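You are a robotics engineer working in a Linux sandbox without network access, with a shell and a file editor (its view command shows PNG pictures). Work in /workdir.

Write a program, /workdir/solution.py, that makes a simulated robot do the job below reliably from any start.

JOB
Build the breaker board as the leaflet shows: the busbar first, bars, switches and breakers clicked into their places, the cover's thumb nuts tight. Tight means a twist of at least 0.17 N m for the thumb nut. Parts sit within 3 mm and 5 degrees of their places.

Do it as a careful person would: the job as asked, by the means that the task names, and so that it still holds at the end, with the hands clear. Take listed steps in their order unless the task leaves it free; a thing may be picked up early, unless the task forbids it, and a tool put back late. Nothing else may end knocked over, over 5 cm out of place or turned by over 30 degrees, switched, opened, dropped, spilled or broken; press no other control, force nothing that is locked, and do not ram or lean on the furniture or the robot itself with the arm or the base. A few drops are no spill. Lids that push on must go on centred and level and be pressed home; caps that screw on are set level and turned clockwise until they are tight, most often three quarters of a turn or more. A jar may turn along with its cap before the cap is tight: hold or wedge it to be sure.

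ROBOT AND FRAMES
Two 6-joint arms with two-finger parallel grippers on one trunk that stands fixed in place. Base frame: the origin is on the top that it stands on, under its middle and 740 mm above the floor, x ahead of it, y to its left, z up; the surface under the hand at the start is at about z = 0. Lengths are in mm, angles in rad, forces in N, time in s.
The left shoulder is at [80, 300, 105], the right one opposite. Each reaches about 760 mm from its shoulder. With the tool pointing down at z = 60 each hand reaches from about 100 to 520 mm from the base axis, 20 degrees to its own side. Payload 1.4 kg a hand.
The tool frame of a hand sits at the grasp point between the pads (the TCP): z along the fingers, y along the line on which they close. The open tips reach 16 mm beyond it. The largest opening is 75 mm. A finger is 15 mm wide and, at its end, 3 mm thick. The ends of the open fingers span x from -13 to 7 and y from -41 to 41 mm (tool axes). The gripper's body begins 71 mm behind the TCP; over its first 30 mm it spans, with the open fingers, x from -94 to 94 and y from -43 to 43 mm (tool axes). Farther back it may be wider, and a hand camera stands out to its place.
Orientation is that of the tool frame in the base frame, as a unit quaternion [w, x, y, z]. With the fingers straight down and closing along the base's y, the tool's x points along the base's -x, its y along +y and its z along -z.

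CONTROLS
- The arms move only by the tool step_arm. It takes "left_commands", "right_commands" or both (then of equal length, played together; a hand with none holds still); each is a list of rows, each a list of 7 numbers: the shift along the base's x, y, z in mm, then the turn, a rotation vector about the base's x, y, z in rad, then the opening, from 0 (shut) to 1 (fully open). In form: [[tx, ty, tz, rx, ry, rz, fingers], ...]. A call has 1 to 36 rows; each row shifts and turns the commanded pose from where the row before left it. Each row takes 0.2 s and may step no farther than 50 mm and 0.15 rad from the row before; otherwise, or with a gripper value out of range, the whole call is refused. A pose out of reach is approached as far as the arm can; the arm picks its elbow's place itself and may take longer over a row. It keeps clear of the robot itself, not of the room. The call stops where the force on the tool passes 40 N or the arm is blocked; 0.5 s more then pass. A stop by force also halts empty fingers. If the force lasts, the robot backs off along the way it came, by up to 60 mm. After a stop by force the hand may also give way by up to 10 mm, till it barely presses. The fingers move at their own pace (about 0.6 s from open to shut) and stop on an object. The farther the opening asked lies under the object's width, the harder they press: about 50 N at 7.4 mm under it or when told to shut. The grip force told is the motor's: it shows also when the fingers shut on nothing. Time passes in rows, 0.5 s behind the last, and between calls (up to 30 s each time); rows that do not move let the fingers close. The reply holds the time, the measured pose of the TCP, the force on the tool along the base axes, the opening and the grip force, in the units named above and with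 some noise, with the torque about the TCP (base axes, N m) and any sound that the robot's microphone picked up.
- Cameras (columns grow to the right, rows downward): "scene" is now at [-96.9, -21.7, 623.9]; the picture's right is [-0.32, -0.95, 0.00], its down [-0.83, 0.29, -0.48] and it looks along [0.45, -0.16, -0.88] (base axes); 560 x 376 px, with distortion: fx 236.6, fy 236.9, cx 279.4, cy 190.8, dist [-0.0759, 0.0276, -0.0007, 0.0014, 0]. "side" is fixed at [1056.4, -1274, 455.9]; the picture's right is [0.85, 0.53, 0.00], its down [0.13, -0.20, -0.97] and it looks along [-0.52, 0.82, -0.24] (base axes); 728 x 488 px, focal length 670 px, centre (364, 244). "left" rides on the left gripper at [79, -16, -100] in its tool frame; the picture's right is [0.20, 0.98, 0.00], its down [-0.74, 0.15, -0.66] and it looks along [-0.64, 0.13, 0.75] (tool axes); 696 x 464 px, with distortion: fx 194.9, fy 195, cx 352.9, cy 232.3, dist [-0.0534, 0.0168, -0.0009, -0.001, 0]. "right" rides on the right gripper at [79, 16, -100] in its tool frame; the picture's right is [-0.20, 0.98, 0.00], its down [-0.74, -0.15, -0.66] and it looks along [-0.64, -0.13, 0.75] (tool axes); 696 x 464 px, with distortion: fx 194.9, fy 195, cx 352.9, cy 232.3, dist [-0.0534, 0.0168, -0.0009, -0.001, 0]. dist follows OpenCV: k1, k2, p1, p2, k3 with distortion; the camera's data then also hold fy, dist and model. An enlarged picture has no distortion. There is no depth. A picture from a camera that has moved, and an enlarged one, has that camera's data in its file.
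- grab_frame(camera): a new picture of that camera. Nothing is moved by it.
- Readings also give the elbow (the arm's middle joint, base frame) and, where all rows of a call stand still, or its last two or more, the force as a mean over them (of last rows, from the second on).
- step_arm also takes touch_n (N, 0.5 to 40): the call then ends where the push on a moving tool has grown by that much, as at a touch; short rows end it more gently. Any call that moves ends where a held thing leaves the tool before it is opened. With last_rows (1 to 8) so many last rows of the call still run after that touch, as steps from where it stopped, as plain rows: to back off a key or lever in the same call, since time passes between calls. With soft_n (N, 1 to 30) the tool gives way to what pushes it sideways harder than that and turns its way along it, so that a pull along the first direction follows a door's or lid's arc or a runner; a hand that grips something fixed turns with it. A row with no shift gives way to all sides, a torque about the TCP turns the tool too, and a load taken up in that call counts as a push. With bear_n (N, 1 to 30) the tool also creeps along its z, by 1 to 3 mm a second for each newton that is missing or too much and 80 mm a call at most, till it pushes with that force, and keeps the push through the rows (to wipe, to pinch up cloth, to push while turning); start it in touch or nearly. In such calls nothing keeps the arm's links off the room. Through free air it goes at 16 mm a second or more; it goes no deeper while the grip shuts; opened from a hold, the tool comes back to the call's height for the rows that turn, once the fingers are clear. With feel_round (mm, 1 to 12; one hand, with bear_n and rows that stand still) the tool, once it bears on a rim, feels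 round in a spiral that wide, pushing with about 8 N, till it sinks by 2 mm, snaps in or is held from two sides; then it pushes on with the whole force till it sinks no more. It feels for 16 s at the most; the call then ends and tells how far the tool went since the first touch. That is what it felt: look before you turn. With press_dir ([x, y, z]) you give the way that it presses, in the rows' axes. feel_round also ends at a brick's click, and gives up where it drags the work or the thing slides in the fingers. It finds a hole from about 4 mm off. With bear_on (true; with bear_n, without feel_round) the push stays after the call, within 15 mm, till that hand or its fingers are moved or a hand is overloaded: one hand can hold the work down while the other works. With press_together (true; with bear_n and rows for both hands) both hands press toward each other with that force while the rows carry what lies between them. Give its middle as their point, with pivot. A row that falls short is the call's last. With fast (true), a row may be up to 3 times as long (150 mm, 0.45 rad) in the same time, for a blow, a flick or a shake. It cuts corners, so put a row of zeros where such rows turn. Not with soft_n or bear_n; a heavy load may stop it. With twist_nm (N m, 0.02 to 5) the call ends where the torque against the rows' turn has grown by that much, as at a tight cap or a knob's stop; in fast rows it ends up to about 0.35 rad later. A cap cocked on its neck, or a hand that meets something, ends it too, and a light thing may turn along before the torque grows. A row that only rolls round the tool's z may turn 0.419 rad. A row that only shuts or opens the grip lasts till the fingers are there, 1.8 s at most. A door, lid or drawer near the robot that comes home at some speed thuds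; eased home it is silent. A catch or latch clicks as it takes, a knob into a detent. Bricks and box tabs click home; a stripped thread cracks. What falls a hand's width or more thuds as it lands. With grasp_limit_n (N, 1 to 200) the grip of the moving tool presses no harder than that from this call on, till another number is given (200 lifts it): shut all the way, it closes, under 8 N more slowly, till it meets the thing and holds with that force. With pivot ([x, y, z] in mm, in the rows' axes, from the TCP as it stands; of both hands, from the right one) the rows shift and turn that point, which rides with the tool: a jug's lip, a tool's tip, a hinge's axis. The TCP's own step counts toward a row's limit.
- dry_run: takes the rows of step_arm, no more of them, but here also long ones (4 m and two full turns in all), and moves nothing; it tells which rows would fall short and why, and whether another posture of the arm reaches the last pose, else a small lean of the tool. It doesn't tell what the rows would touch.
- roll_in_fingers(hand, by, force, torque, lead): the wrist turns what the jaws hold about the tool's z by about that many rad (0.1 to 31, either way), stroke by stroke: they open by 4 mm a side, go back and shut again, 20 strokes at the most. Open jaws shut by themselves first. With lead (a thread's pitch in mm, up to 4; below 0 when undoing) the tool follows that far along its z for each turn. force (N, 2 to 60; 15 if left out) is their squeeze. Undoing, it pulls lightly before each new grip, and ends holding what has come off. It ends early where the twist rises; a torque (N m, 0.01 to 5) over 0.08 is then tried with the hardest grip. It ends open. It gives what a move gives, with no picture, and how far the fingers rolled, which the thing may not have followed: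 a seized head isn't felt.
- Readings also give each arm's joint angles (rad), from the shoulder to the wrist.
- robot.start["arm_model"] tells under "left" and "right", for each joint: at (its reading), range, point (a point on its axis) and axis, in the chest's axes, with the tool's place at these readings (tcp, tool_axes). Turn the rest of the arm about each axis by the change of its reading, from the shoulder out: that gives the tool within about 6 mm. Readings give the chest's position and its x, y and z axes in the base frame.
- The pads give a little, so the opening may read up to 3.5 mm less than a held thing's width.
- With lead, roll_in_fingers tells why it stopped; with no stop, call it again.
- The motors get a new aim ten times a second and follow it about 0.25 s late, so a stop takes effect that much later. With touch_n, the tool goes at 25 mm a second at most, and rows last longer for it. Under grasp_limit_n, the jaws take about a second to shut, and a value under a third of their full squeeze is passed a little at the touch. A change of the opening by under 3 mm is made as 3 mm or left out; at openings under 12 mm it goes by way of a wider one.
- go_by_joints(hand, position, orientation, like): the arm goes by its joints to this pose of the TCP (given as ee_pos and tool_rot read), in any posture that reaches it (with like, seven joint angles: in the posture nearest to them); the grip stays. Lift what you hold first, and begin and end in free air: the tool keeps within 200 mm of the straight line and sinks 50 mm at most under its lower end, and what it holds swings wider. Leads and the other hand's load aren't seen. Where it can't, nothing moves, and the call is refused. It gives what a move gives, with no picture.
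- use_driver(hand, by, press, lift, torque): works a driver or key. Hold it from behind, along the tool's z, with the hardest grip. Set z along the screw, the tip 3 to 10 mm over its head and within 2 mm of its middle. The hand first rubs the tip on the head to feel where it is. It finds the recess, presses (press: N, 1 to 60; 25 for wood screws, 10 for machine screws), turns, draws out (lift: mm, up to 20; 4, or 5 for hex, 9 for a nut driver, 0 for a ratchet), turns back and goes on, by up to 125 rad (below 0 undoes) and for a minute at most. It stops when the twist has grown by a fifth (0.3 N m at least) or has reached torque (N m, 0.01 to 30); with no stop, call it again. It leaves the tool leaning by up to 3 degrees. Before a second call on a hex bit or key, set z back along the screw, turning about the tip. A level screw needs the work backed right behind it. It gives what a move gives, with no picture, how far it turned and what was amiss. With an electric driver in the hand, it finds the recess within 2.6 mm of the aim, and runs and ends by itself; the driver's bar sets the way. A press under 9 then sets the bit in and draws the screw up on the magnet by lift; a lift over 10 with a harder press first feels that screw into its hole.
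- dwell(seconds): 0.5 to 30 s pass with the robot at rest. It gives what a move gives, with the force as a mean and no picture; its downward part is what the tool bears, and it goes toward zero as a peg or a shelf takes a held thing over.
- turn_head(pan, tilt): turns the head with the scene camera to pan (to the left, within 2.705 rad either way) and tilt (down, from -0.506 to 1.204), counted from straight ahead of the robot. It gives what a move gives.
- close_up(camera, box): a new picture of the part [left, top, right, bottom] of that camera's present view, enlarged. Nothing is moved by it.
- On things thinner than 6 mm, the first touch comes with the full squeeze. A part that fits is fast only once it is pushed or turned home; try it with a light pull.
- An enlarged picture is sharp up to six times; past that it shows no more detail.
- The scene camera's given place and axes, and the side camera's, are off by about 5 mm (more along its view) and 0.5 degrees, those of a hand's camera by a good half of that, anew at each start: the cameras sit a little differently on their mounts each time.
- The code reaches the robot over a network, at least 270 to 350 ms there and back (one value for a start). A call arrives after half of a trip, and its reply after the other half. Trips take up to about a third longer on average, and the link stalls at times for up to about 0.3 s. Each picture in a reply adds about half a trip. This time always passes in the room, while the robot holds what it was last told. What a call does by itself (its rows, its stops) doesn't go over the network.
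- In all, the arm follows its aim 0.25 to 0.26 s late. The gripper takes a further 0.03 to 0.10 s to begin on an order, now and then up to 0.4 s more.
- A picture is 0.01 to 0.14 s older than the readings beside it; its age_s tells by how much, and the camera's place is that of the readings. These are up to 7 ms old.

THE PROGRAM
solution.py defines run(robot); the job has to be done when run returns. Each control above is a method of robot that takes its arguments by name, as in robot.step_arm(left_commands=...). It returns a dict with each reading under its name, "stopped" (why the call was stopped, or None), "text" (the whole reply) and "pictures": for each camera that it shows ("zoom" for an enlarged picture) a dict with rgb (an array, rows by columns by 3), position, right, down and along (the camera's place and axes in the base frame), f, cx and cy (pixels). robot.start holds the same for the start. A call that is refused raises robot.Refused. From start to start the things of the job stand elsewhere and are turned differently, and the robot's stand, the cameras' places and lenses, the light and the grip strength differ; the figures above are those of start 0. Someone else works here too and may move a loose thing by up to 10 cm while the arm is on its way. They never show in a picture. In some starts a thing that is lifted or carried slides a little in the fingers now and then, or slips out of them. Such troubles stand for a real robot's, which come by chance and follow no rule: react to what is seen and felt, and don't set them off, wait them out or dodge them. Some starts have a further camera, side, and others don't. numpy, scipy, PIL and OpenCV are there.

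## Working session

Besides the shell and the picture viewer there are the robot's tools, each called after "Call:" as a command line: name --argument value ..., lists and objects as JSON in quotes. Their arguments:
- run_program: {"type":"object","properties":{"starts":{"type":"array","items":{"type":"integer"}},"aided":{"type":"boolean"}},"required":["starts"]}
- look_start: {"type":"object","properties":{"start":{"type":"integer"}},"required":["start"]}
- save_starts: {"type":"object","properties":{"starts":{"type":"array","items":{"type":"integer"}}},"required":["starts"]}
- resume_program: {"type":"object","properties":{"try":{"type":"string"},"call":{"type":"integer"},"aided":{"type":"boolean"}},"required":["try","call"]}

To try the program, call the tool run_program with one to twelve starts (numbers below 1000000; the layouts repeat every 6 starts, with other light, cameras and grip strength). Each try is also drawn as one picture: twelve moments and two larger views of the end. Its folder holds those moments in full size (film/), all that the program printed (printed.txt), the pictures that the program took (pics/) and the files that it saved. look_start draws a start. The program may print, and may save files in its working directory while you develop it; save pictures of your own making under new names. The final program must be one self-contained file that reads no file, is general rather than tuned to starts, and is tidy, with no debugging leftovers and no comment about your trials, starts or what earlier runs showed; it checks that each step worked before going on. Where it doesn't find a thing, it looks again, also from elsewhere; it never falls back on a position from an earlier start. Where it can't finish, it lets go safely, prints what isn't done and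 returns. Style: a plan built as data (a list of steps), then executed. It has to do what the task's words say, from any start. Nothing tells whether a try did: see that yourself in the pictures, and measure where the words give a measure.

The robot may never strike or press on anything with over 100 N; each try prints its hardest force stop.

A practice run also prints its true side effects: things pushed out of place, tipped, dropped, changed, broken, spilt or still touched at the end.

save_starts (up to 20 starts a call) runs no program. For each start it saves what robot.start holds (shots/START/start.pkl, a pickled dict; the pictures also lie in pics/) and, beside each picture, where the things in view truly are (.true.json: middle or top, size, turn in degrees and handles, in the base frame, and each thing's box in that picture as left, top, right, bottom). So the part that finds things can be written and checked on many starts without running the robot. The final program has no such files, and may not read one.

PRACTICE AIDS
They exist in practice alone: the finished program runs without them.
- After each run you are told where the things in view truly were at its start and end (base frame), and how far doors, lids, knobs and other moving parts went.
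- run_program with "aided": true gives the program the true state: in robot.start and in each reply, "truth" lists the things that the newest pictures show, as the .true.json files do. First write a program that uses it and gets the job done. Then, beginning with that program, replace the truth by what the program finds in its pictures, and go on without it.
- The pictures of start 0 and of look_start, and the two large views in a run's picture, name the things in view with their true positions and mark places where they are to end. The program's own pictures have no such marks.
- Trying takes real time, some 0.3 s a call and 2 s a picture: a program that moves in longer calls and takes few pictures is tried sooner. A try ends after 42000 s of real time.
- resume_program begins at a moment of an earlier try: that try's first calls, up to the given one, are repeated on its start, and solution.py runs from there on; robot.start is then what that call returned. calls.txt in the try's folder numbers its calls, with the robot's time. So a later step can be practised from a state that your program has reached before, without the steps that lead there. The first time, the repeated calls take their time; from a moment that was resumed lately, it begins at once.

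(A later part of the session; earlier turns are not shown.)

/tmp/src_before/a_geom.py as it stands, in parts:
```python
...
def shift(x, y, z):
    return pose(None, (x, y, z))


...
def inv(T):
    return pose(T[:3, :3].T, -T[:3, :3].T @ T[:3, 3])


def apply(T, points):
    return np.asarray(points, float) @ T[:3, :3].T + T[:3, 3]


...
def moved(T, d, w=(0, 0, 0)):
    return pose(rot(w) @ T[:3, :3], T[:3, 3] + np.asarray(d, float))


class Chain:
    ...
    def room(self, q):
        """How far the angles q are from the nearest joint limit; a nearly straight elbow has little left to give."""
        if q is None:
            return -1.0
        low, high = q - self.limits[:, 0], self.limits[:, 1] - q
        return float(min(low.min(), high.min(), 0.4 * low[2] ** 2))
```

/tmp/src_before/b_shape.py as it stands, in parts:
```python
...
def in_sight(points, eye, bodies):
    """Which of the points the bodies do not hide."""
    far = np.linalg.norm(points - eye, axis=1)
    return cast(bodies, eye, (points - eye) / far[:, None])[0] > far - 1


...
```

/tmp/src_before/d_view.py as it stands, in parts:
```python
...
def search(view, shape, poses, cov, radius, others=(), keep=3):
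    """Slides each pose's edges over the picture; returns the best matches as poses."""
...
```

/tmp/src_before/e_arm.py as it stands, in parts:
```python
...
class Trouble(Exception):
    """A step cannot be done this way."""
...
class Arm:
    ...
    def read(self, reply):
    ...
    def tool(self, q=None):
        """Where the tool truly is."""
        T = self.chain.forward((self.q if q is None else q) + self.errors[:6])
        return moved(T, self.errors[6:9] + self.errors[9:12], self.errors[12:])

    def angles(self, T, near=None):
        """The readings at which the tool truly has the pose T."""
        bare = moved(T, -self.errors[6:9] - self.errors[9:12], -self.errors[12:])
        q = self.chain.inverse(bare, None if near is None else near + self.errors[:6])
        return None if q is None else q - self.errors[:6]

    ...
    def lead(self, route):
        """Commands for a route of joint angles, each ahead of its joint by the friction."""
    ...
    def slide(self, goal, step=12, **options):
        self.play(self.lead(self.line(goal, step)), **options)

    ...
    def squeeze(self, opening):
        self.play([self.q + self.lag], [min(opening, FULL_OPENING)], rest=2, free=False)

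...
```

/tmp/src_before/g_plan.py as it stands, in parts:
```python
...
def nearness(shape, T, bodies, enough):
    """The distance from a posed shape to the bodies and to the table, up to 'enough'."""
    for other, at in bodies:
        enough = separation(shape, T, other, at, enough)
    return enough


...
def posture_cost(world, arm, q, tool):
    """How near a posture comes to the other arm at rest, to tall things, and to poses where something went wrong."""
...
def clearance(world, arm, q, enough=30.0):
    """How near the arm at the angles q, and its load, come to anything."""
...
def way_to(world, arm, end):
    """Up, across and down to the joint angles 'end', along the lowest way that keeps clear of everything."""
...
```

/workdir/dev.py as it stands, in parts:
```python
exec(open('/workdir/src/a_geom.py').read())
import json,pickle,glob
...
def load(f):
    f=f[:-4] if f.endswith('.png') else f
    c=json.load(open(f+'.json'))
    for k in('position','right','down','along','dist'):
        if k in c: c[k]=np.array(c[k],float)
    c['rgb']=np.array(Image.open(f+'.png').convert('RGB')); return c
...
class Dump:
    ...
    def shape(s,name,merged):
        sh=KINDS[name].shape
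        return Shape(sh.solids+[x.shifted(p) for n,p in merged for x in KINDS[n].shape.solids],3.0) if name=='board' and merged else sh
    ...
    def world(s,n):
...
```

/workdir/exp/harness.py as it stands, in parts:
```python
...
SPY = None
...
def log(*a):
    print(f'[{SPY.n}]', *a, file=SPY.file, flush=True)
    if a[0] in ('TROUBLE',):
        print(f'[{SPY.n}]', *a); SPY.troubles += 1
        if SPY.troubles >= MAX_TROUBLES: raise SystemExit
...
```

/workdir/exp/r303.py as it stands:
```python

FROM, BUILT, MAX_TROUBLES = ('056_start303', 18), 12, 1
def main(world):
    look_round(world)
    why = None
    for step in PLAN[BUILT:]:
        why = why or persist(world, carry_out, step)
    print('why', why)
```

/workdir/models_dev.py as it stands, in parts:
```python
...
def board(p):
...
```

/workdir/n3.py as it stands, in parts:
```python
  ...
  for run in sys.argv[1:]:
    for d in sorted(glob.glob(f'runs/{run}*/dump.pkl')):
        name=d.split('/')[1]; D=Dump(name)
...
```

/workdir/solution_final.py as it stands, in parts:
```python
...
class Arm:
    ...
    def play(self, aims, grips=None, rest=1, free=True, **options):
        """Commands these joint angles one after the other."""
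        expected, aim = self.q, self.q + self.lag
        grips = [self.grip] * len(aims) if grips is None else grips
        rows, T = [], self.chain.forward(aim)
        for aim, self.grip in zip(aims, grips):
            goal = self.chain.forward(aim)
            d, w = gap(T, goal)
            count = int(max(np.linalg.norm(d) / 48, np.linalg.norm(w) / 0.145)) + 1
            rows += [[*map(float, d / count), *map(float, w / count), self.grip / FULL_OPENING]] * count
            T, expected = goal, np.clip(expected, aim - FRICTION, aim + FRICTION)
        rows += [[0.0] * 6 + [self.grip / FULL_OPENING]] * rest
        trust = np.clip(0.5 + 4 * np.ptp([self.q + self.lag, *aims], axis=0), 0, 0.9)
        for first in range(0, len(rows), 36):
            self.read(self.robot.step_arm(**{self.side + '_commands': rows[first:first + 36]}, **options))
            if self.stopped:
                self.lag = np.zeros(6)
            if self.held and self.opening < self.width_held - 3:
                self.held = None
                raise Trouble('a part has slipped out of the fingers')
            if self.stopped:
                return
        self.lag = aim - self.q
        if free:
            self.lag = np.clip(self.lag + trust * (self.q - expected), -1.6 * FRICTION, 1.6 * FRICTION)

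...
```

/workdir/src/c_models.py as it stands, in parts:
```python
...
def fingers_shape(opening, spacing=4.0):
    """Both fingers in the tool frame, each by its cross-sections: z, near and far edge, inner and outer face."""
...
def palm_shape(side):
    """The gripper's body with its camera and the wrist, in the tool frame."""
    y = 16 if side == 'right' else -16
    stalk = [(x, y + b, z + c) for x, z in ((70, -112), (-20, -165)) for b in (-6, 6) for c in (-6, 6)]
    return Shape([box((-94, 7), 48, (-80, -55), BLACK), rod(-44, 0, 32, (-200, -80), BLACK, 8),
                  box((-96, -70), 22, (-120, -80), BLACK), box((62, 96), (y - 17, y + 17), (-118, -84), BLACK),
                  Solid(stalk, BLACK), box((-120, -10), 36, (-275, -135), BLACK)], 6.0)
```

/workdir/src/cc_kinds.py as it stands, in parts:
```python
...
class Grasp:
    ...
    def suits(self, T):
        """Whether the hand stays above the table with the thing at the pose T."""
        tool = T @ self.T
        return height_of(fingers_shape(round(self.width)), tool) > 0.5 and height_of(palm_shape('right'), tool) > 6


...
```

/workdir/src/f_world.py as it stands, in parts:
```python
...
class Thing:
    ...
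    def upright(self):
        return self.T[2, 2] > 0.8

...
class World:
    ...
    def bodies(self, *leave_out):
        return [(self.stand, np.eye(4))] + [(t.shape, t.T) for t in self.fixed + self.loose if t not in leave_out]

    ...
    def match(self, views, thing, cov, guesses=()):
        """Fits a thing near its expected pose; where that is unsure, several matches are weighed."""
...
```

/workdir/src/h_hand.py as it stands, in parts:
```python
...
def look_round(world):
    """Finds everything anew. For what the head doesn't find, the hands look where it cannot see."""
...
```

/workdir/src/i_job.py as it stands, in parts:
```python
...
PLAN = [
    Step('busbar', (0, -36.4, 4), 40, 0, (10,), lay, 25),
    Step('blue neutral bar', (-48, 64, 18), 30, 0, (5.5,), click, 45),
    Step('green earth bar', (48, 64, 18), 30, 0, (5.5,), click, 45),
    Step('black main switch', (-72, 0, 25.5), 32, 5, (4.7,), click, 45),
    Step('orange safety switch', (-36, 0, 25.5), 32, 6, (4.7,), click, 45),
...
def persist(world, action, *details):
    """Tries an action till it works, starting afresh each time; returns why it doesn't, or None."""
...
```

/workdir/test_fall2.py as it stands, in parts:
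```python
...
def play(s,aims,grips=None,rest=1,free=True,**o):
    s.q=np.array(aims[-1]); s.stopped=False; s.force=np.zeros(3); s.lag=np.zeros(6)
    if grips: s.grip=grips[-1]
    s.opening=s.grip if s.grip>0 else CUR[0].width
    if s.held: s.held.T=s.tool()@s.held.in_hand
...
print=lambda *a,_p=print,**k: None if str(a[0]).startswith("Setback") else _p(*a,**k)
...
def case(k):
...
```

```bash
cd /workdir && cat > n5.py <<'EOF'
import sys; ks=eval(sys.argv[1]); sys.argv=['x','[]','[12,13]']
exec(open('/workdir/test_fall2.py').read().split("if __name__")[0])
ATTEMPTS=1
for k in ks:
    w=case(k); t=[t for t in w.loose if not t.upright()][0]; cover=[x for x in w.fixed if x.kind.name=='cover'][0]
    print('in board frame',(inv(w.board.T)@t.T)[:3,[2,3]].T.round(1),'gap',nearness(t.shape,t.T,w.bodies(t),40))
    a=w.arms[0]; why=collections.Counter()
    for g in t.kind.moving:
        for tw in t.kind.twins:
            T=t.T@tw; tool=T@g.T
            if not g.suits(T): continue
            q=a.angles(tool); o=w.bodies(t)
            if a.chain.room(q)<.03: why['reach']+=1; continue
            f=nearness(fingers_shape(40),tool,o,8); p=nearness(palm_shape('right'),tool,o,20); skin=apply(T,t.shape.skin)
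            s=in_sight(skin,(tool@shift(0,0,-45)@a.mount)[:3,3],o).mean()
            why[('fingers' if f<2.5 else '')+('palm' if p<6 else '')+('sight' if s<.3 else '')+('post' if posture_cost(w,a,q,tool)==math.inf else '')]+=1
    print(why)
EOF
python3 n5.py "[12,16]"
```

```text
12 L 1 thumb  [ 292. -252.] [0. 1. 1.] moves 0 detours [] low spare [] FAIL {'the thumb nut cannot be grasped': 1} 2s
in board frame [[   0.7    0.3    0.7]
 [ -20.1 -103.4    5.9]] gap 1.2610019571178555
Counter({'reach': 19, 'fingerspalm': 18, 'fingerspalmsight': 9, 'fingerspalmsightpost': 7, 'fingerspalmpost': 3, 'fingers': 2})
16 L 5 thumb  [ 301. -219.] [0. 1. 0.] moves 0 detours [] low spare [] FAIL {'the thumb nut cannot be grasped': 1} 1s
in board frame [[  -0.1    1.     0. ]
 [ -25.3 -114.1   12. ]] gap 10.356259335293537
Counter({'reach': 18, 'fingerspalm': 9, 'fingerspalmpost': 2, 'fingers': 1})
```

```bash
cd /workdir && sed -i "s/^FROM, BUILT, MAX_TROUBLES = .*/FROM, BUILT, MAX_TROUBLES, HANDLED = ('056_start303', 18), 12, 4, ['thumb nut']/" exp/r303.py && ./mk exp/rebuild.py exp/r303.py; awk '{gsub(/[\[\]]/," "); b=$4; if($5>b)b=$5; if($6>b)b=$6; print $1,$2,$3,b,$3-b}' /tmp/n3.out | sort -k5 -g | head -5; wc -l /tmp/n3.out
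```

```text
040_start61 822 0.09 0.09 0
040_start62 1129 0.73 0.55 0.18
041_start74 1070 0.72 0.54 0.18
040_start67 1057 0.69 0.49 0.2
040_start68 1024 0.73 0.53 0.2
80 /tmp/n3.out
```

Call:
resume_program --try "055_start303" --call 1426 --aided true

```text
start 303: the program ran to its end; ended at 3158 s after 391 calls; force stops 0; side effects: none; picture: runs/058_start303/film.png
truly, at the start (base frame, mm): comb busbar middle [418.0, -408.0, 10.0], turned -59.0 degrees; breaker board cover middle [700.0, -302.0, 41.0], turned -52.0 degrees; blue neutral bar middle [506.0, -327.0, 10.0], turned -72.0 degrees; green earth bar middle [575.0, -491.0, 10.0], turned -14.0 degrees; black main switch middle [353.0, 155.0, 37.0], turned -73.0 degrees; orange safety switch middle [176.0, -94.0, 37.0], turned -67.0 degrees; red breaker middle [133.0, 23.0, 37.0], turned -64.0 degrees; yellow breaker middle [402.0, 74.0, 37.0], turned -40.0 degrees; yellow breaker middle [84.0, -78.0, 37.0], turned -41.0 degrees; blue breaker middle [240.0, 24.0, 37.0], turned -28.0 degrees; blue breaker middle [120.0, 130.0, 37.0], turned -67.0 degrees; green breaker middle [202.0, 101.0, 37.0], turned -59.0 degrees; thumb nut middle [259.0, -195.0, 9.0], turned -23.0 degrees; thumb nut middle [280.0, -247.0, 9.0], turned -27.0 degrees; torch middle [297.0, 410.0, 22.0], turned -25.0 degrees; leaflet middle [656.0, 61.0, 133.0], turned -46.0 degrees
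truly, at the end (base frame, mm): breaker board cover middle [411.0, -155.0, 55.0], turned -45.0 degrees; black main switch middle [359.0, -105.0, 62.0], turned -45.0 degrees; orange safety switch middle [385.0, -130.0, 62.0], turned -45.0 degrees; red breaker middle [404.0, -149.0, 62.0], turned -45.0 degrees; yellow breaker middle [429.0, -175.0, 62.0], turned -45.0 degrees; yellow breaker middle [416.0, -162.0, 62.0], turned -45.0 degrees; blue breaker middle [442.0, -187.0, 62.0], turned -45.0 degrees; blue breaker middle [455.0, -200.0, 62.0], turned -45.0 degrees; green breaker middle [467.0, -213.0, 62.0], turned -45.0 degrees; thumb nut middle [294.0, -127.0, 86.0], turned -126.0 degrees; thumb nut middle [526.0, -184.0, 86.0], turned 168.0 degrees; torch middle [297.0, 410.0, 22.0], turned -25.0 degrees; leaflet middle [656.0, 61.0, 133.0], turned -46.0 degrees
A nut is tight at 0.37 N m.
A nut is tight at 0.35 N m.
why None
calls 391 sim 3157s real 905s
```

```bash
cd /workdir && ./lg 058 303 0 400 'match|squeeze|turned|grip |twist|travel|lined' | awk '/truth/{ if ($0 ~ /thumb nut/) {match($0,/tilt.: [0-9]+/); t=substr($0,RSTART,RLENGTH); if(t!=last) print substr($0,1,70); last=t}; next} {print}' | cut -c1-160; pgrep -f n3.py; wc -l /tmp/n3.out
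```

```text
[1] truth thumb nut [259.0, -195.0, 9.0] -23.0 {'tilt': 0, 'foot_top_z
[1] truth thumb nut [344.0, -296.0, 9.0] 113.0 {'tilt': 180, 'foot_top
[11] find thumb nut 0 [(0.89, [349.0, -292.0, 18.0], [-0.0, -0.0, -1.0]), (0.88, [265.0, -193.0, 0.0], [-0.0, -0.0, 1.0]), (0.82, [347.0, -290.0, -0.0], [-0.0, 
[11] find thumb nut 0 [(0.88, [265.0, -193.0, 0.0], [-0.0, -0.0, 1.0]), (0.75, [267.0, -193.0, 18.0], [0.0, 0.0, -1.0]), (0.71, [256.0, -187.0, 12.0], [0.0, 1.0
[11] STEP 12 thumb nut t=2326 
[11] MOVE thumb nut [265.4 -192.5] right cost 5.0 tip [0. 0. 6.] tilt 22 lean 0 w 24 direct 
[16] lies [(0.7, 1), (0.7, 1), (0.7, 1), (0.47, 180), (0.47, 180), (0.47, 180)] True 
[20] lies [(0.7, 0), (0.7, 0), (0.7, 0), (0.43, 91), (0.42, 91), (0.34, 90)] True 
[28] at grasp [-0.5 0.2 -1.1 -0.4 0.2 -0. ] [0.4 -0.2 0.4] 
[29] truth thumb nut [259.0, -194.0, 10.0] -23.0 {'tilt': 0, 'foot_top
[30] truth thumb nut [260.0, -194.0, 35.0] -23.0 {'tilt': 1, 'foot_top
[32] in hand [0.6 0. -1.5 -0. 0.3 -0.1] 23.2 
[34] truth thumb nut [292.0, -127.0, 114.0] -119.0 {'tilt': 0, 'foot_t
[40] truth thumb nut [295.0, -126.0, 105.0] -119.0 {'tilt': 1, 'foot_t
[50] truth thumb nut [294.0, -127.0, 103.0] -121.0 {'tilt': 2, 'foot_t
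[53] truth thumb nut [294.0, -127.0, 90.0] -121.0 {'tilt': 0, 'foot_to
[56] dipped [0.9 -0.2 4.7 -0.7 0.5 -1.3] [-4. -4.3 5. ] 
[57] press 10 [-1.2 -1.6 8.6] [0.3 -0.3 0. ] 
[91] ! step_arm stopped in row 31 (right hand): the torque grew by the amount asked; the commanded pose is now the measured one ['stops so far: 8', 'stopped in 
[101] ! step_arm stopped in row 4 (right hand): the torque grew by the amount asked; the commanded pose is now the measured one ['stops so far: 8', 'stopped in 
[113] seated thumb nut [1. 0.2 1.4 -0.1 0. -6.7] 
[113] STEP 13 thumb nut t=2633 
[113] MOVE thumb nut [349.4 -291.8] right cost 9.6 tip [0. -1. 13.] tilt 152 lean 0 w 24 [275.7 -283. ] 
[119] lies [(0.77, 180), (0.77, 180), (0.77, 180), (0.51, 0), (0.51, 0), (0.5, 0)] True 
[122] lies [(0.72, 180), (0.72, 180), (0.71, 180), (0.49, 0), (0.47, 0), (0.44, 0)] True 
[126] at grasp [-0.2 0.3 -0.3 -0.3 0.1 0.2] [-0.1 -0.5 0.1] 
[128] truth thumb nut [347.0, -297.0, 34.0] 113.0 {'tilt': 179, 'foot_
[130] in hand [0.1 -0.6 -0.1 -0.1 -0.4 -0.3] 23.2 
[131] truth thumb nut [272.0, -291.0, 42.0] 156.0 {'tilt': 114, 'foot_
[134] truth thumb nut [275.0, -291.0, 22.0] 152.0 {'tilt': 116, 'foot_
[135] put down [-3. -0.5 0.3 -0.1 -1.1 -2.1] [-1.1 -0.1 3.6] 
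[137] truth thumb nut [275.0, -285.0, 12.0] -147.0 {'tilt': 90, 'foot_
[140] lies [(0.71, 89), (0.62, 86), (0.61, 86), (0.53, 90), (0.37, 49), (0.35, 49)] False 
[140] MOVE thumb nut [274.7 -276.8] right cost 8.2 tip [0. -3. 9.] tilt 60 lean 0 w 24 [278.2 -287. ] 
[143] lies [(0.58, 89), (0.58, 89), (0.5, 90), (0.5, 90), (0.3, 49), (0.29, 49)] True 
[146] lies [(0.65, 90), (0.65, 90), (0.52, 91), (0.26, 48), (0.23, 180), (0.22, 180)] True 
[147] at grasp [-0.3 -0.5 0.5 -0.1 0.3 -0.4] [-1.2 -1.3 2.4] 
[149] truth thumb nut [278.0, -286.0, 37.0] -147.0 {'tilt': 89, 'foot_
[151] in hand [0.1 0.8 0.2 -1.6 -0.2 -0.2] 23.2 
[152] truth thumb nut [272.0, -290.0, 36.0] -108.0 {'tilt': 26, 'foot_
[155] truth thumb nut [274.0, -291.0, 19.0] -108.0 {'tilt': 25, 'foot_
[156] put down [-5. 0.7 -1. 0.6 2.1 -1.1] [-1.3 0. 3.3] 
[158] truth thumb nut [267.0, -282.0, 9.0] -111.0 {'tilt': 0, 'foot_to
[161] lies [(0.8, 0), (0.8, 0), (0.74, 0), (0.37, 90), (0.35, 176), (0.35, 90)] False 
[161] MOVE thumb nut [273.2 -284. ] right cost 4.5 tip [0. 0. 6.] tilt 22 lean 0 w 24 direct 
[166] lies [(0.7, 1), (0.7, 1), (0.68, 0), (0.46, 91), (0.45, 180), (0.45, 180)] True 
[171] lies [(0.7, 1), (0.69, 0), (0.68, 0), (0.45, 179), (0.45, 180), (0.44, 91)] True 
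[172] at grasp [0.8 0.1 -0.3 0. 0. 0.1] [0.2 -0.8 1.9] 
[174] truth thumb nut [270.0, -282.0, 37.0] -111.0 {'tilt': 2, 'foot_t
[180] in hand [1.3 -0.1 -0.6 -0. 0.5 0. ] 23.2 
[181] truth thumb nut [524.0, -182.0, 113.0] -180.0 {'tilt': 0, 'foot_
[184] truth thumb nut [524.0, -182.0, 100.0] -180.0 {'tilt': 1, 'foot_
[187] truth thumb nut [526.0, -183.0, 100.0] 177.0 {'tilt': 0, 'foot_t
[188] truth thumb nut [526.0, -183.0, 104.0] 177.0 {'tilt': 1, 'foot_t
[198] dipped [-0.4 1.1 11.5 0.1 -0.2 -1. ] [-1.5 0. 5.8] 
[212] truth thumb nut [524.0, -184.0, 98.0] 180.0 {'tilt': 0, 'foot_to
[213] truth thumb nut [527.0, -183.0, 102.0] 180.0 {'tilt': 1, 'foot_t
[215] truth thumb nut [524.0, -184.0, 97.0] 180.0 {'tilt': 0, 'foot_to
[218] dipped [-1.1 -0.9 12. -0.5 -0.2 0.1] [-2.3 -0.6 5.9] 
[225] truth thumb nut [526.0, -182.0, 103.0] 180.0 {'tilt': 1, 'foot_t
[233] truth thumb nut [525.0, -182.0, 97.0] -180.0 {'tilt': 0, 'foot_t
[236] dipped [-0.6 1.5 11.9 0.1 0.2 0.3] [-3.5 -0.9 5.2] 
[243] truth thumb nut [526.0, -184.0, 97.0] -179.0 {'tilt': 1, 'foot_t
[246] truth thumb nut [525.0, -184.0, 98.0] 178.0 {'tilt': 0, 'foot_to
[252] truth thumb nut [525.0, -185.0, 98.0] 179.0 {'tilt': 1, 'foot_to
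[255] dipped [-0.6 -1.5 11.5 -0.9 0.5 -0.4] [-2.6 -0.6 4.9] 
[256] truth thumb nut [527.0, -184.0, 105.0] 179.0 {'tilt': 0, 'foot_t
[260] truth thumb nut [527.0, -184.0, 104.0] 176.0 {'tilt': 1, 'foot_t
[261] truth thumb nut [527.0, -184.0, 102.0] 175.0 {'tilt': 0, 'foot_t
[265] truth thumb nut [526.0, -184.0, 101.0] 179.0 {'tilt': 1, 'foot_t
[268] truth thumb nut [527.0, -184.0, 97.0] 178.0 {'tilt': 0, 'foot_to
[269] truth thumb nut [528.0, -184.0, 97.0] 178.0 {'tilt': 1, 'foot_to
[271] dipped [1.8 -0.2 11.9 -0.4 -0.3 -0.9] [-3.2 -0.8 4.7] 
[275] truth thumb nut [525.0, -184.0, 97.0] 179.0 {'tilt': 0, 'foot_to
[276] truth thumb nut [525.0, -184.0, 100.0] 179.0 {'tilt': 1, 'foot_t
[280] truth thumb nut [523.0, -184.0, 97.0] 179.0 {'tilt': 0, 'foot_to
[283] dipped [-2.6 -0.4 11.5 -0.1 0.3 -0.7] [-4. -1.5 6.1] 
[289] truth thumb nut [528.0, -183.0, 107.0] 179.0 {'tilt': 1, 'foot_t
[301] truth thumb nut [528.0, -183.0, 97.0] 179.0 {'tilt': 0, 'foot_to
[303] dipped [1.3 1.8 12.3 0.1 -0.2 -0.4] [-0.5 0. 4.2] 
[304] truth thumb nut [529.0, -182.0, 103.0] 179.0 {'tilt': 1, 'foot_t
[313] truth thumb nut [522.0, -185.0, 97.0] 179.0 {'tilt': 0, 'foot_to
[316] dipped [-3.1 -1.4 12. -0.5 -0. -0.2] [-4.4 -1.5 5.6] 
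[320] truth thumb nut [524.0, -183.0, 103.0] 180.0 {'tilt': 1, 'foot_t
[328] truth thumb nut [526.0, -184.0, 90.0] 180.0 {'tilt': 0, 'foot_to
[332] dipped [0.2 -0.1 5.3 -0.5 0.2 0.2] [-4.1 -0.8 5.6] 
[333] press 10 [0.6 0.2 11.5] [0.1 -0.1 -0. ] 
[382] ! step_arm stopped in row 15 (right hand): the torque grew by the amount asked; the commanded pose is now the measured one ['stops so far: 8', 'stopped in
[391] seated thumb nut [-0.1 -0.2 0.9 0.1 0.2 0.8] 
80 /tmp/n3.out
```

```bash
cd /workdir && cat > s1.py <<'EOF'
import glob,re,pickle,numpy as np
exec(open('/workdir/src/a_geom.py').read())
np.set_printoptions(precision=0,suppress=True,linewidth=170)
for f in sorted(glob.glob('/workdir/runs/0*/log.txt')):
    run=f.split('/')[-2]; txt=open(f).read()
    if 'slipped' not in txt or run[:3] in ('050','052'): continue
    try: D=pickle.load(open(f.replace('log.txt','dump.pkl'),'rb'))
    except Exception: continue
    L=txt.split('\n'); cur=None
    for i,l in enumerate(L):
        m=re.match(r'\[(\d+)\] MOVE ([a-z ]+) \[ *([-\d.]+) +([-\d.]+)',l)
        if m: cur=m; 
        if 'at grasp' in l: g=int(re.match(r'\[(\d+)',l)[1])
        if 'TROUBLE' in l and 'slipped' in l:
            n=int(re.match(r'\[(\d+)',l)[1]); c=[c for c in D['calls'] if c[0]==n][0]; t0=[c for c in D['calls'] if c[0]==g+1][0][3]['t']
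            side=[k for k in c[2] if k.endswith('commands')][0].split('_')[0]
            row=re.search(r'row (\d+)',str(c[3].get('stopped')))
            B=[t['T'] for t in D['states'][n-1]['things'] if t['name']=='board'][0]
            p=np.array(c[3][side+'_ee_pos']); pick=np.array([float(cur[3]),float(cur[4])])
            print(run,cur[2][:6],'calls after grasp',n-g-1,'dt',round(c[3]['t']-t0),'row',row and row[1],'of',len(c[2][side+'_commands']),'from pick',round(np.linalg.norm(p[:2]-pick)),'z',round(p[2]),'board xy',apply(inv(B),p)[:2])
EOF
python3 s1.py
```

```text
021_start18 cover calls after grasp 5 dt 8 row 9 of 17 from pick 127 z 105 board xy [278. -54.]
022_start18 green  calls after grasp 1 dt 2 row 5 of 5 from pick 4 z 92 board xy [-201.   84.]
028_start36 orange calls after grasp 4 dt 5 row 5 of 29 from pick 10 z 174 board xy [ -82. -207.]
029_start45 black  calls after grasp 4 dt 6 row 4 of 16 from pick 17 z 144 board xy [-182.   55.]
030_start49 green  calls after grasp 4 dt 6 row 8 of 36 from pick 31 z 209 board xy [-293.   65.]
030_start51 cover calls after grasp 5 dt 6 row 1 of 5 from pick 43 z 101 board xy [ 296. -121.]
030_start54 orange calls after grasp 4 dt 5 row 4 of 28 from pick 3 z 154 board xy [ -77. -197.]
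030_start57 black  calls after grasp 4 dt 6 row 7 of 26 from pick 51 z 165 board xy [-216.  160.]
030_start58 orange calls after grasp 4 dt 6 row 8 of 28 from pick 19 z 201 board xy [-175. -129.]
030_start59 green  calls after grasp 1 dt 2 row 5 of 5 from pick 13 z 94 board xy [-331.   82.]
030_start59 green  calls after grasp 13 dt 16 row 9 of 34 from pick 59 z 196 board xy [-213.   70.]
040_start66 orange calls after grasp 4 dt 7 row 15 of 30 from pick 94 z 193 board xy [ -36. -115.]
040_start66 yellow calls after grasp 1 dt 2 row None of 5 from pick 26 z 95 board xy [-332.  -84.]
040_start66 cover calls after grasp 5 dt 9 row 16 of 31 from pick 123 z 230 board xy [149. -63.]
041_start72 black  calls after grasp 4 dt 6 row 6 of 22 from pick 19 z 174 board xy [-256.   52.]
041_start73 black  calls after grasp 1 dt 2 row 5 of 5 from pick 7 z 94 board xy [-185.  102.]
041_start78 blue b calls after grasp 6 dt 7 row 8 of 14 from pick 6 z 95 board xy [-230. -171.]
041_start83 yellow calls after grasp 4 dt 5 row 6 of 29 from pick 15 z 148 board xy [-415.  -68.]
043_start85 orange calls after grasp 1 dt 2 row 5 of 5 from pick 10 z 94 board xy [ 113. -230.]
043_start85 yellow calls after grasp 1 dt 2 row 5 of 5 from pick 13 z 95 board xy [-450.  -23.]
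043_start85 green  calls after grasp 6 dt 8 row 9 of 36 from pick 7 z 208 board xy [-232.   91.]
043_start87 black  calls after grasp 4 dt 10 row 29 of 29 from pick 37 z 103 board xy [-241.  124.]
043_start87 black  calls after grasp 4 dt 5 row 5 of 30 from pick 63 z 132 board xy [-255.  203.]
047_start112 orange calls after grasp 4 dt 6 row 8 of 27 from pick 6 z 198 board xy [-178. -143.]
047_start112 yellow calls after grasp 4 dt 5 row 6 of 35 from pick 13 z 185 board xy [-352.  -52.]
047_start112 green  calls after grasp 4 dt 6 row 7 of 18 from pick 27 z 91 board xy [-334.   47.]
047_start112 cover calls after grasp 5 dt 6 row 6 of 29 from pick 56 z 190 board xy [ 301. -151.]
047_start114 blue b calls after grasp 1 dt 2 row 5 of 5 from pick 8 z 96 board xy [-228. -162.]
047_start115 yellow calls after grasp 4 dt 6 row 5 of 28 from pick 15 z 176 board xy [-233.  -29.]
047_start115 yellow calls after grasp 4 dt 7 row 11 of 36 from pick 15 z 296 board xy [-453.  -11.]
047_start115 green  calls after grasp 4 dt 6 row 5 of 36 from pick 13 z 185 board xy [-318.   31.]
051_start123 blue n calls after grasp 1 dt 2 row 5 of 5 from pick 12 z 42 board xy [205. -42.]
054_start125 blue n calls after grasp 1 dt 2 row 5 of 5 from pick 22 z 34 board xy [208. -86.]
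```

```bash
cd /workdir && cat > exp/prep.py <<'EOF'

def main(world):
    print(persist(world, prepare))
EOF
./mk exp/prep.py; grep turn_head runs/055_start309/calls.txt | head -5
```

```text
6 10.1 s turn_head
200 344.6 s turn_head
211 381.6 s turn_head
222 405.4 s turn_head
283 559.4 s turn_head
```

Call:
run_program --starts '[309]' --aided true

```text
start 309: the program ran to its end; ended at 49 s after 18 calls; force stops 0; side effects: none; picture: runs/059_start309/film.png
truly, at the start (base frame, mm): comb busbar middle [418.0, -408.0, 10.0], turned -59.0 degrees; breaker board cover middle [700.0, -302.0, 41.0], turned -52.0 degrees; blue neutral bar middle [506.0, -327.0, 10.0], turned -72.0 degrees; green earth bar middle [575.0, -491.0, 10.0], turned -14.0 degrees; black main switch middle [353.0, 155.0, 37.0], turned -73.0 degrees; orange safety switch middle [176.0, -94.0, 37.0], turned -67.0 degrees; red breaker middle [133.0, 23.0, 37.0], turned -64.0 degrees; yellow breaker middle [402.0, 74.0, 37.0], turned -40.0 degrees; yellow breaker middle [84.0, -78.0, 37.0], turned -41.0 degrees; blue breaker middle [240.0, 24.0, 37.0], turned -28.0 degrees; blue breaker middle [120.0, 130.0, 37.0], turned -67.0 degrees; green breaker middle [202.0, 101.0, 37.0], turned -59.0 degrees; thumb nut middle [259.0, -195.0, 9.0], turned -23.0 degrees; thumb nut middle [280.0, -247.0, 9.0], turned -27.0 degrees; torch middle [297.0, 410.0, 22.0], turned -25.0 degrees; leaflet middle [656.0, 61.0, 133.0], turned -46.0 degrees
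truly, at the end (base frame, mm): comb busbar middle [418.0, -408.0, 10.0], turned -59.0 degrees; breaker board cover middle [700.0, -302.0, 41.0], turned -52.0 degrees; blue neutral bar middle [506.0, -327.0, 10.0], turned -72.0 degrees; green earth bar middle [575.0, -491.0, 10.0], turned -14.0 degrees; black main switch middle [353.0, 155.0, 37.0], turned -73.0 degrees; orange safety switch middle [176.0, -94.0, 37.0], turned -67.0 degrees; red breaker middle [133.0, 23.0, 37.0], turned -64.0 degrees; yellow breaker middle [402.0, 74.0, 37.0], turned -40.0 degrees; yellow breaker middle [84.0, -78.0, 37.0], turned -41.0 degrees; blue breaker middle [240.0, 24.0, 37.0], turned -28.0 degrees; blue breaker middle [120.0, 130.0, 37.0], turned -67.0 degrees; green breaker middle [202.0, 101.0, 37.0], turned -59.0 degrees; thumb nut middle [259.0, -195.0, 9.0], turned -23.0 degrees; thumb nut middle [280.0, -247.0, 9.0], turned -27.0 degrees; torch middle [297.0, 410.0, 22.0], turned -25.0 degrees; leaflet middle [656.0, 61.0, 133.0], turned -46.0 degrees
None
calls 18 pics 15 sim 49s real 60s cpu 28s built 0
```

```bash
cd /workdir && cat > exp/r309.py <<'EOF'

FROM, BUILT, MAX_TROUBLES, HANDLED = ('059_start309', 18), 3, 4, ['black main switch']
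def main(world):
    look_round(world)
    why = None
    for step in PLAN[BUILT:BUILT + 1]:
        why = why or persist(world, carry_out, step)
    persist(world, withdraw)
    print('why', why)
EOF
./mk exp/rebuild.py exp/r309.py
```

```text
(no output)
```

Call:
resume_program --try "055_start309" --call 199 --aided true

```text
start 309: the program ran to its end; ended at 584 s after 140 calls; force stops 0; side effects: none; picture: runs/060_start309/film.png
truly, at the start (base frame, mm): comb busbar middle [418.0, -408.0, 10.0], turned -59.0 degrees; breaker board cover middle [700.0, -302.0, 41.0], turned -52.0 degrees; blue neutral bar middle [506.0, -327.0, 10.0], turned -72.0 degrees; green earth bar middle [575.0, -491.0, 10.0], turned -14.0 degrees; black main switch middle [353.0, 155.0, 37.0], turned -73.0 degrees; orange safety switch middle [176.0, -94.0, 37.0], turned -67.0 degrees; red breaker middle [133.0, 23.0, 37.0], turned -64.0 degrees; yellow breaker middle [402.0, 74.0, 37.0], turned -40.0 degrees; yellow breaker middle [84.0, -78.0, 37.0], turned -41.0 degrees; blue breaker middle [240.0, 24.0, 37.0], turned -28.0 degrees; blue breaker middle [120.0, 130.0, 37.0], turned -67.0 degrees; green breaker middle [202.0, 101.0, 37.0], turned -59.0 degrees; thumb nut middle [259.0, -195.0, 9.0], turned -23.0 degrees; thumb nut middle [280.0, -247.0, 9.0], turned -27.0 degrees; torch middle [297.0, 410.0, 22.0], turned -25.0 degrees; leaflet middle [656.0, 61.0, 133.0], turned -46.0 degrees
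truly, at the end (base frame, mm): comb busbar middle [384.0, -181.0, 14.0], turned -45.0 degrees; breaker board cover middle [700.0, -302.0, 41.0], turned -52.0 degrees; blue neutral bar middle [421.0, -76.0, 28.0], turned -45.0 degrees; green earth bar middle [489.0, -144.0, 28.0], turned -45.0 degrees; black main switch middle [359.0, -105.0, 62.0], turned -45.0 degrees; orange safety switch middle [176.0, -94.0, 37.0], turned -67.0 degrees; red breaker middle [133.0, 23.0, 37.0], turned -64.0 degrees; yellow breaker middle [402.0, 74.0, 37.0], turned -40.0 degrees; yellow breaker middle [84.0, -78.0, 37.0], turned -41.0 degrees; blue breaker middle [240.0, 24.0, 37.0], turned -28.0 degrees; blue breaker middle [120.0, 130.0, 37.0], turned -67.0 degrees; green breaker middle [202.0, 101.0, 37.0], turned -59.0 degrees; thumb nut middle [259.0, -195.0, 9.0], turned -23.0 degrees; thumb nut middle [280.0, -247.0, 9.0], turned -27.0 degrees; torch middle [297.0, 410.0, 22.0], turned -25.0 degrees; leaflet middle [656.0, 61.0, 133.0], turned -46.0 degrees
why None
calls 140 sim 584s real 318s
```

```bash
cd /workdir && ./lg 060 309 0 400 'truth|match|squeeze|lined|press|dipped' | cut -c1-165
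```

```text
[11] find cover 0 [(0.76, [713.0, -310.0, 3.0], [0.0, 0.0, 1.0]), (0.76, [713.0, -310.0, 3.0], [0.0, 0.0, 1.0]), (np.float64(0.46), [543.0, 101.0, 0.0], [0.0, -0.0, 
[11] find orange safety switch 0 [(0.74, [184.0, -100.0, 0.0], [0.0, 0.0, 1.0]), (0.39, [98.0, -91.0, 0.0], [0.0, -0.0, 1.0]), (0.37, [418.0, 63.0, 0.0], [0.0, 0.0, 
[11] find red breaker 0 [(0.68, [140.0, 17.0, 0.0], [0.0, 0.0, 1.0]), (0.12, [688.0, -76.0, -0.0], [0.0, -0.0, 1.0])] 
[11] find yellow breaker 0 [(0.72, [412.0, 69.0, -0.0], [0.0, 0.0, 1.0]), (0.62, [91.0, -85.0, 0.0], [0.0, 0.0, 1.0])] 
[11] find yellow breaker 0 [(0.62, [91.0, -85.0, 0.0], [0.0, 0.0, 1.0])] 
[11] find blue breaker 0 [(0.74, [247.0, 17.0, 0.0], [0.0, -0.0, 1.0]), (0.66, [127.0, 124.0, 0.0], [0.0, 0.0, 1.0])] 
[11] find blue breaker 0 [(0.66, [127.0, 124.0, 0.0], [0.0, 0.0, 1.0])] 
[11] find green breaker 0 [(0.74, [210.0, 95.0, 0.0], [0.0, 0.0, 1.0])] 
[11] find thumb nut 0 [(0.88, [289.0, -255.0, 0.0], [-0.0, 0.0, 1.0]), (0.86, [268.0, -202.0, 0.0], [-0.0, 0.0, 1.0]), (0.42, [301.0, -7.0, -0.0], [0.0, -0.0, 1.0])]
[11] find thumb nut 0 [(0.86, [268.0, -202.0, 0.0], [-0.0, 0.0, 1.0]), (0.42, [301.0, -7.0, -0.0], [0.0, -0.0, 1.0]), (np.float64(0.38), [721.0, -164.0, -0.0], [-0.0
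[11] find black main switch 0 [(0.4, [330.0, -57.0, 42.0], [0.0, 1.0, -0.0]), (0.39, [330.0, -57.0, 42.0], [0.0, 1.0, -0.0]), (0.35, [338.0, -59.0, 18.0], [1.0, -0.0
[11] find black main switch 12 [(0.67, [331.0, -62.0, 35.0], [1.0, 0.2, -0.2]), (0.67, [331.0, -62.0, 35.0], [1.0, 0.2, -0.2]), (0.46, [328.0, -59.0, 45.0], [0.0, 1.
[11] STEP 3 black main switch t=345 
[11] MOVE black main switch [330.8 -61.5] right cost 13.1 tip [-3. 35. 23.] tilt 90 lean 0 w 46 [399.3 -372.7] 
[11] travel right [344. -25. 93.] height 120 spare 1 margins [22 22] 
[19] at grasp [-0.4 -0.2 -1.1 -0. 0.1 0.2] [-1. 0.4 1.6] 
[23] in hand [-1.3 -0.5 -0.1 0.1 0.1 0. ] 46.6 
[23] travel right [402. -331. 60.] height 170 spare 1.0 margins [19. 22.] 
[35] put down [-1.3 -1.5 1.7 -0.1 1.2 0.7] [-2.7 0.1 3.5] 
[40] MOVE black main switch [395.8 -372.6] right cost 9.8 tip [-2. 0. 57.] tilt 53 lean 0 w 45 [370. -410.] 
[40] travel right [322. -315. 64.] height 70 spare 1.0 margins [9. 21.] 
[50] at grasp [0.1 -0.3 0.9 -0.1 0.2 -0.2] [0. 0.7 -0.4] 
[54] in hand [1.2 -0.9 0.1 -0.7 -0.2 0.2] 44.7 
[54] travel right [369. -401. 95.] height 120 spare 1.0 margins [22. 22.] 
[65] put down [-7.9 2.9 1.6 2.6 3.2 0.4] [-1.3 0.4 1.5] 
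[74] MOVE black main switch [368.9 -419.5] right cost 1.4 tip [-2. 0. 50.] tilt 4 lean 0 w 45 direct 
[74] travel right [369. -425. 111.] height 145 spare 1.0 margins [7. 20.] 
[87] at grasp [-0.5 0.3 1. -0.2 0.1 -0.1] [0. -1.2 -1.4] 
[91] in hand [-0.3 -0. 1.2 -0.1 -0.1 -0.1] 44.7 
[91] travel right [374. -117. 122.] height 95 spare -0.4 margins [21. 19.] 
[132] ! step_arm None ['heard: snap'] 
[137] seated black main switch [0.4 -0. -0.3 0.2 -0.1 -0.2] 
[139] travel right [215. -613. 122.] height 0 spare 1 margins [22 22] 
```

```bash
cd /workdir && cp -r src src_bak10 && cat > exp/prop.py <<'EOF'

MAX_TROUBLES, ATTEMPTS = 40, 6
_travel, DROPPED, RNG = travel, collections.Counter(), None
def travel(world, arm, end):
    """practice only: lets some parts go on the way, to rehearse finding and righting them"""
    global RNG
    RNG = RNG or np.random.default_rng(int(abs(SPY.start['right_ee_pos'][2]) * 1000))
    thing, key = arm.held, len(world.built)
    nut = thing and thing.kind.name == 'thumb nut'
    if thing and key >= 3 and DROPPED[key] < 1 and arm.chain.room(end) >= 0:
        route = way_to(world, arm, end)
        spots = [apply(inv(world.board.T) @ arm.tool(q) @ thing.in_hand, thing.shape.middle) for q in route]
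        out = [max(abs(p[0]) - 116, abs(p[1]) - 81) for p in spots]
        ks = [k for k, o in enumerate(out) if (60 < o and k < len(route) / 2 and spots[k][2] > 60 if nut else 10 < o < 55)]
        if key == 11: ks = list(range(2, len(route) // 2))
        if ks:
            DROPPED[key] += 1
            if RNG.random() < (1 if nut else 0.45):
                k = int(RNG.choice(ks)); arm.play(arm.lead(route[:k + 1]))
                if nut:
                    goal = moved(arm.tool(), (0, 0, 0), arm.tool()[:3, 1] * RNG.uniform(-0.7, 0.7)); q = arm.angles(goal, arm.q)
                    if arm.chain.room(q) > 0.02 and clearance(world, arm, q) > 9: arm.slide(goal)
                arm.held = None; arm.squeeze(arm.opening + 12); log('DROPPED', thing.kind.name, spots[k].round())
                raise Trouble('practice: let go')
    _travel(world, arm, end)
EOF
./mk exp/prop.py
```

```text
(no output)
```

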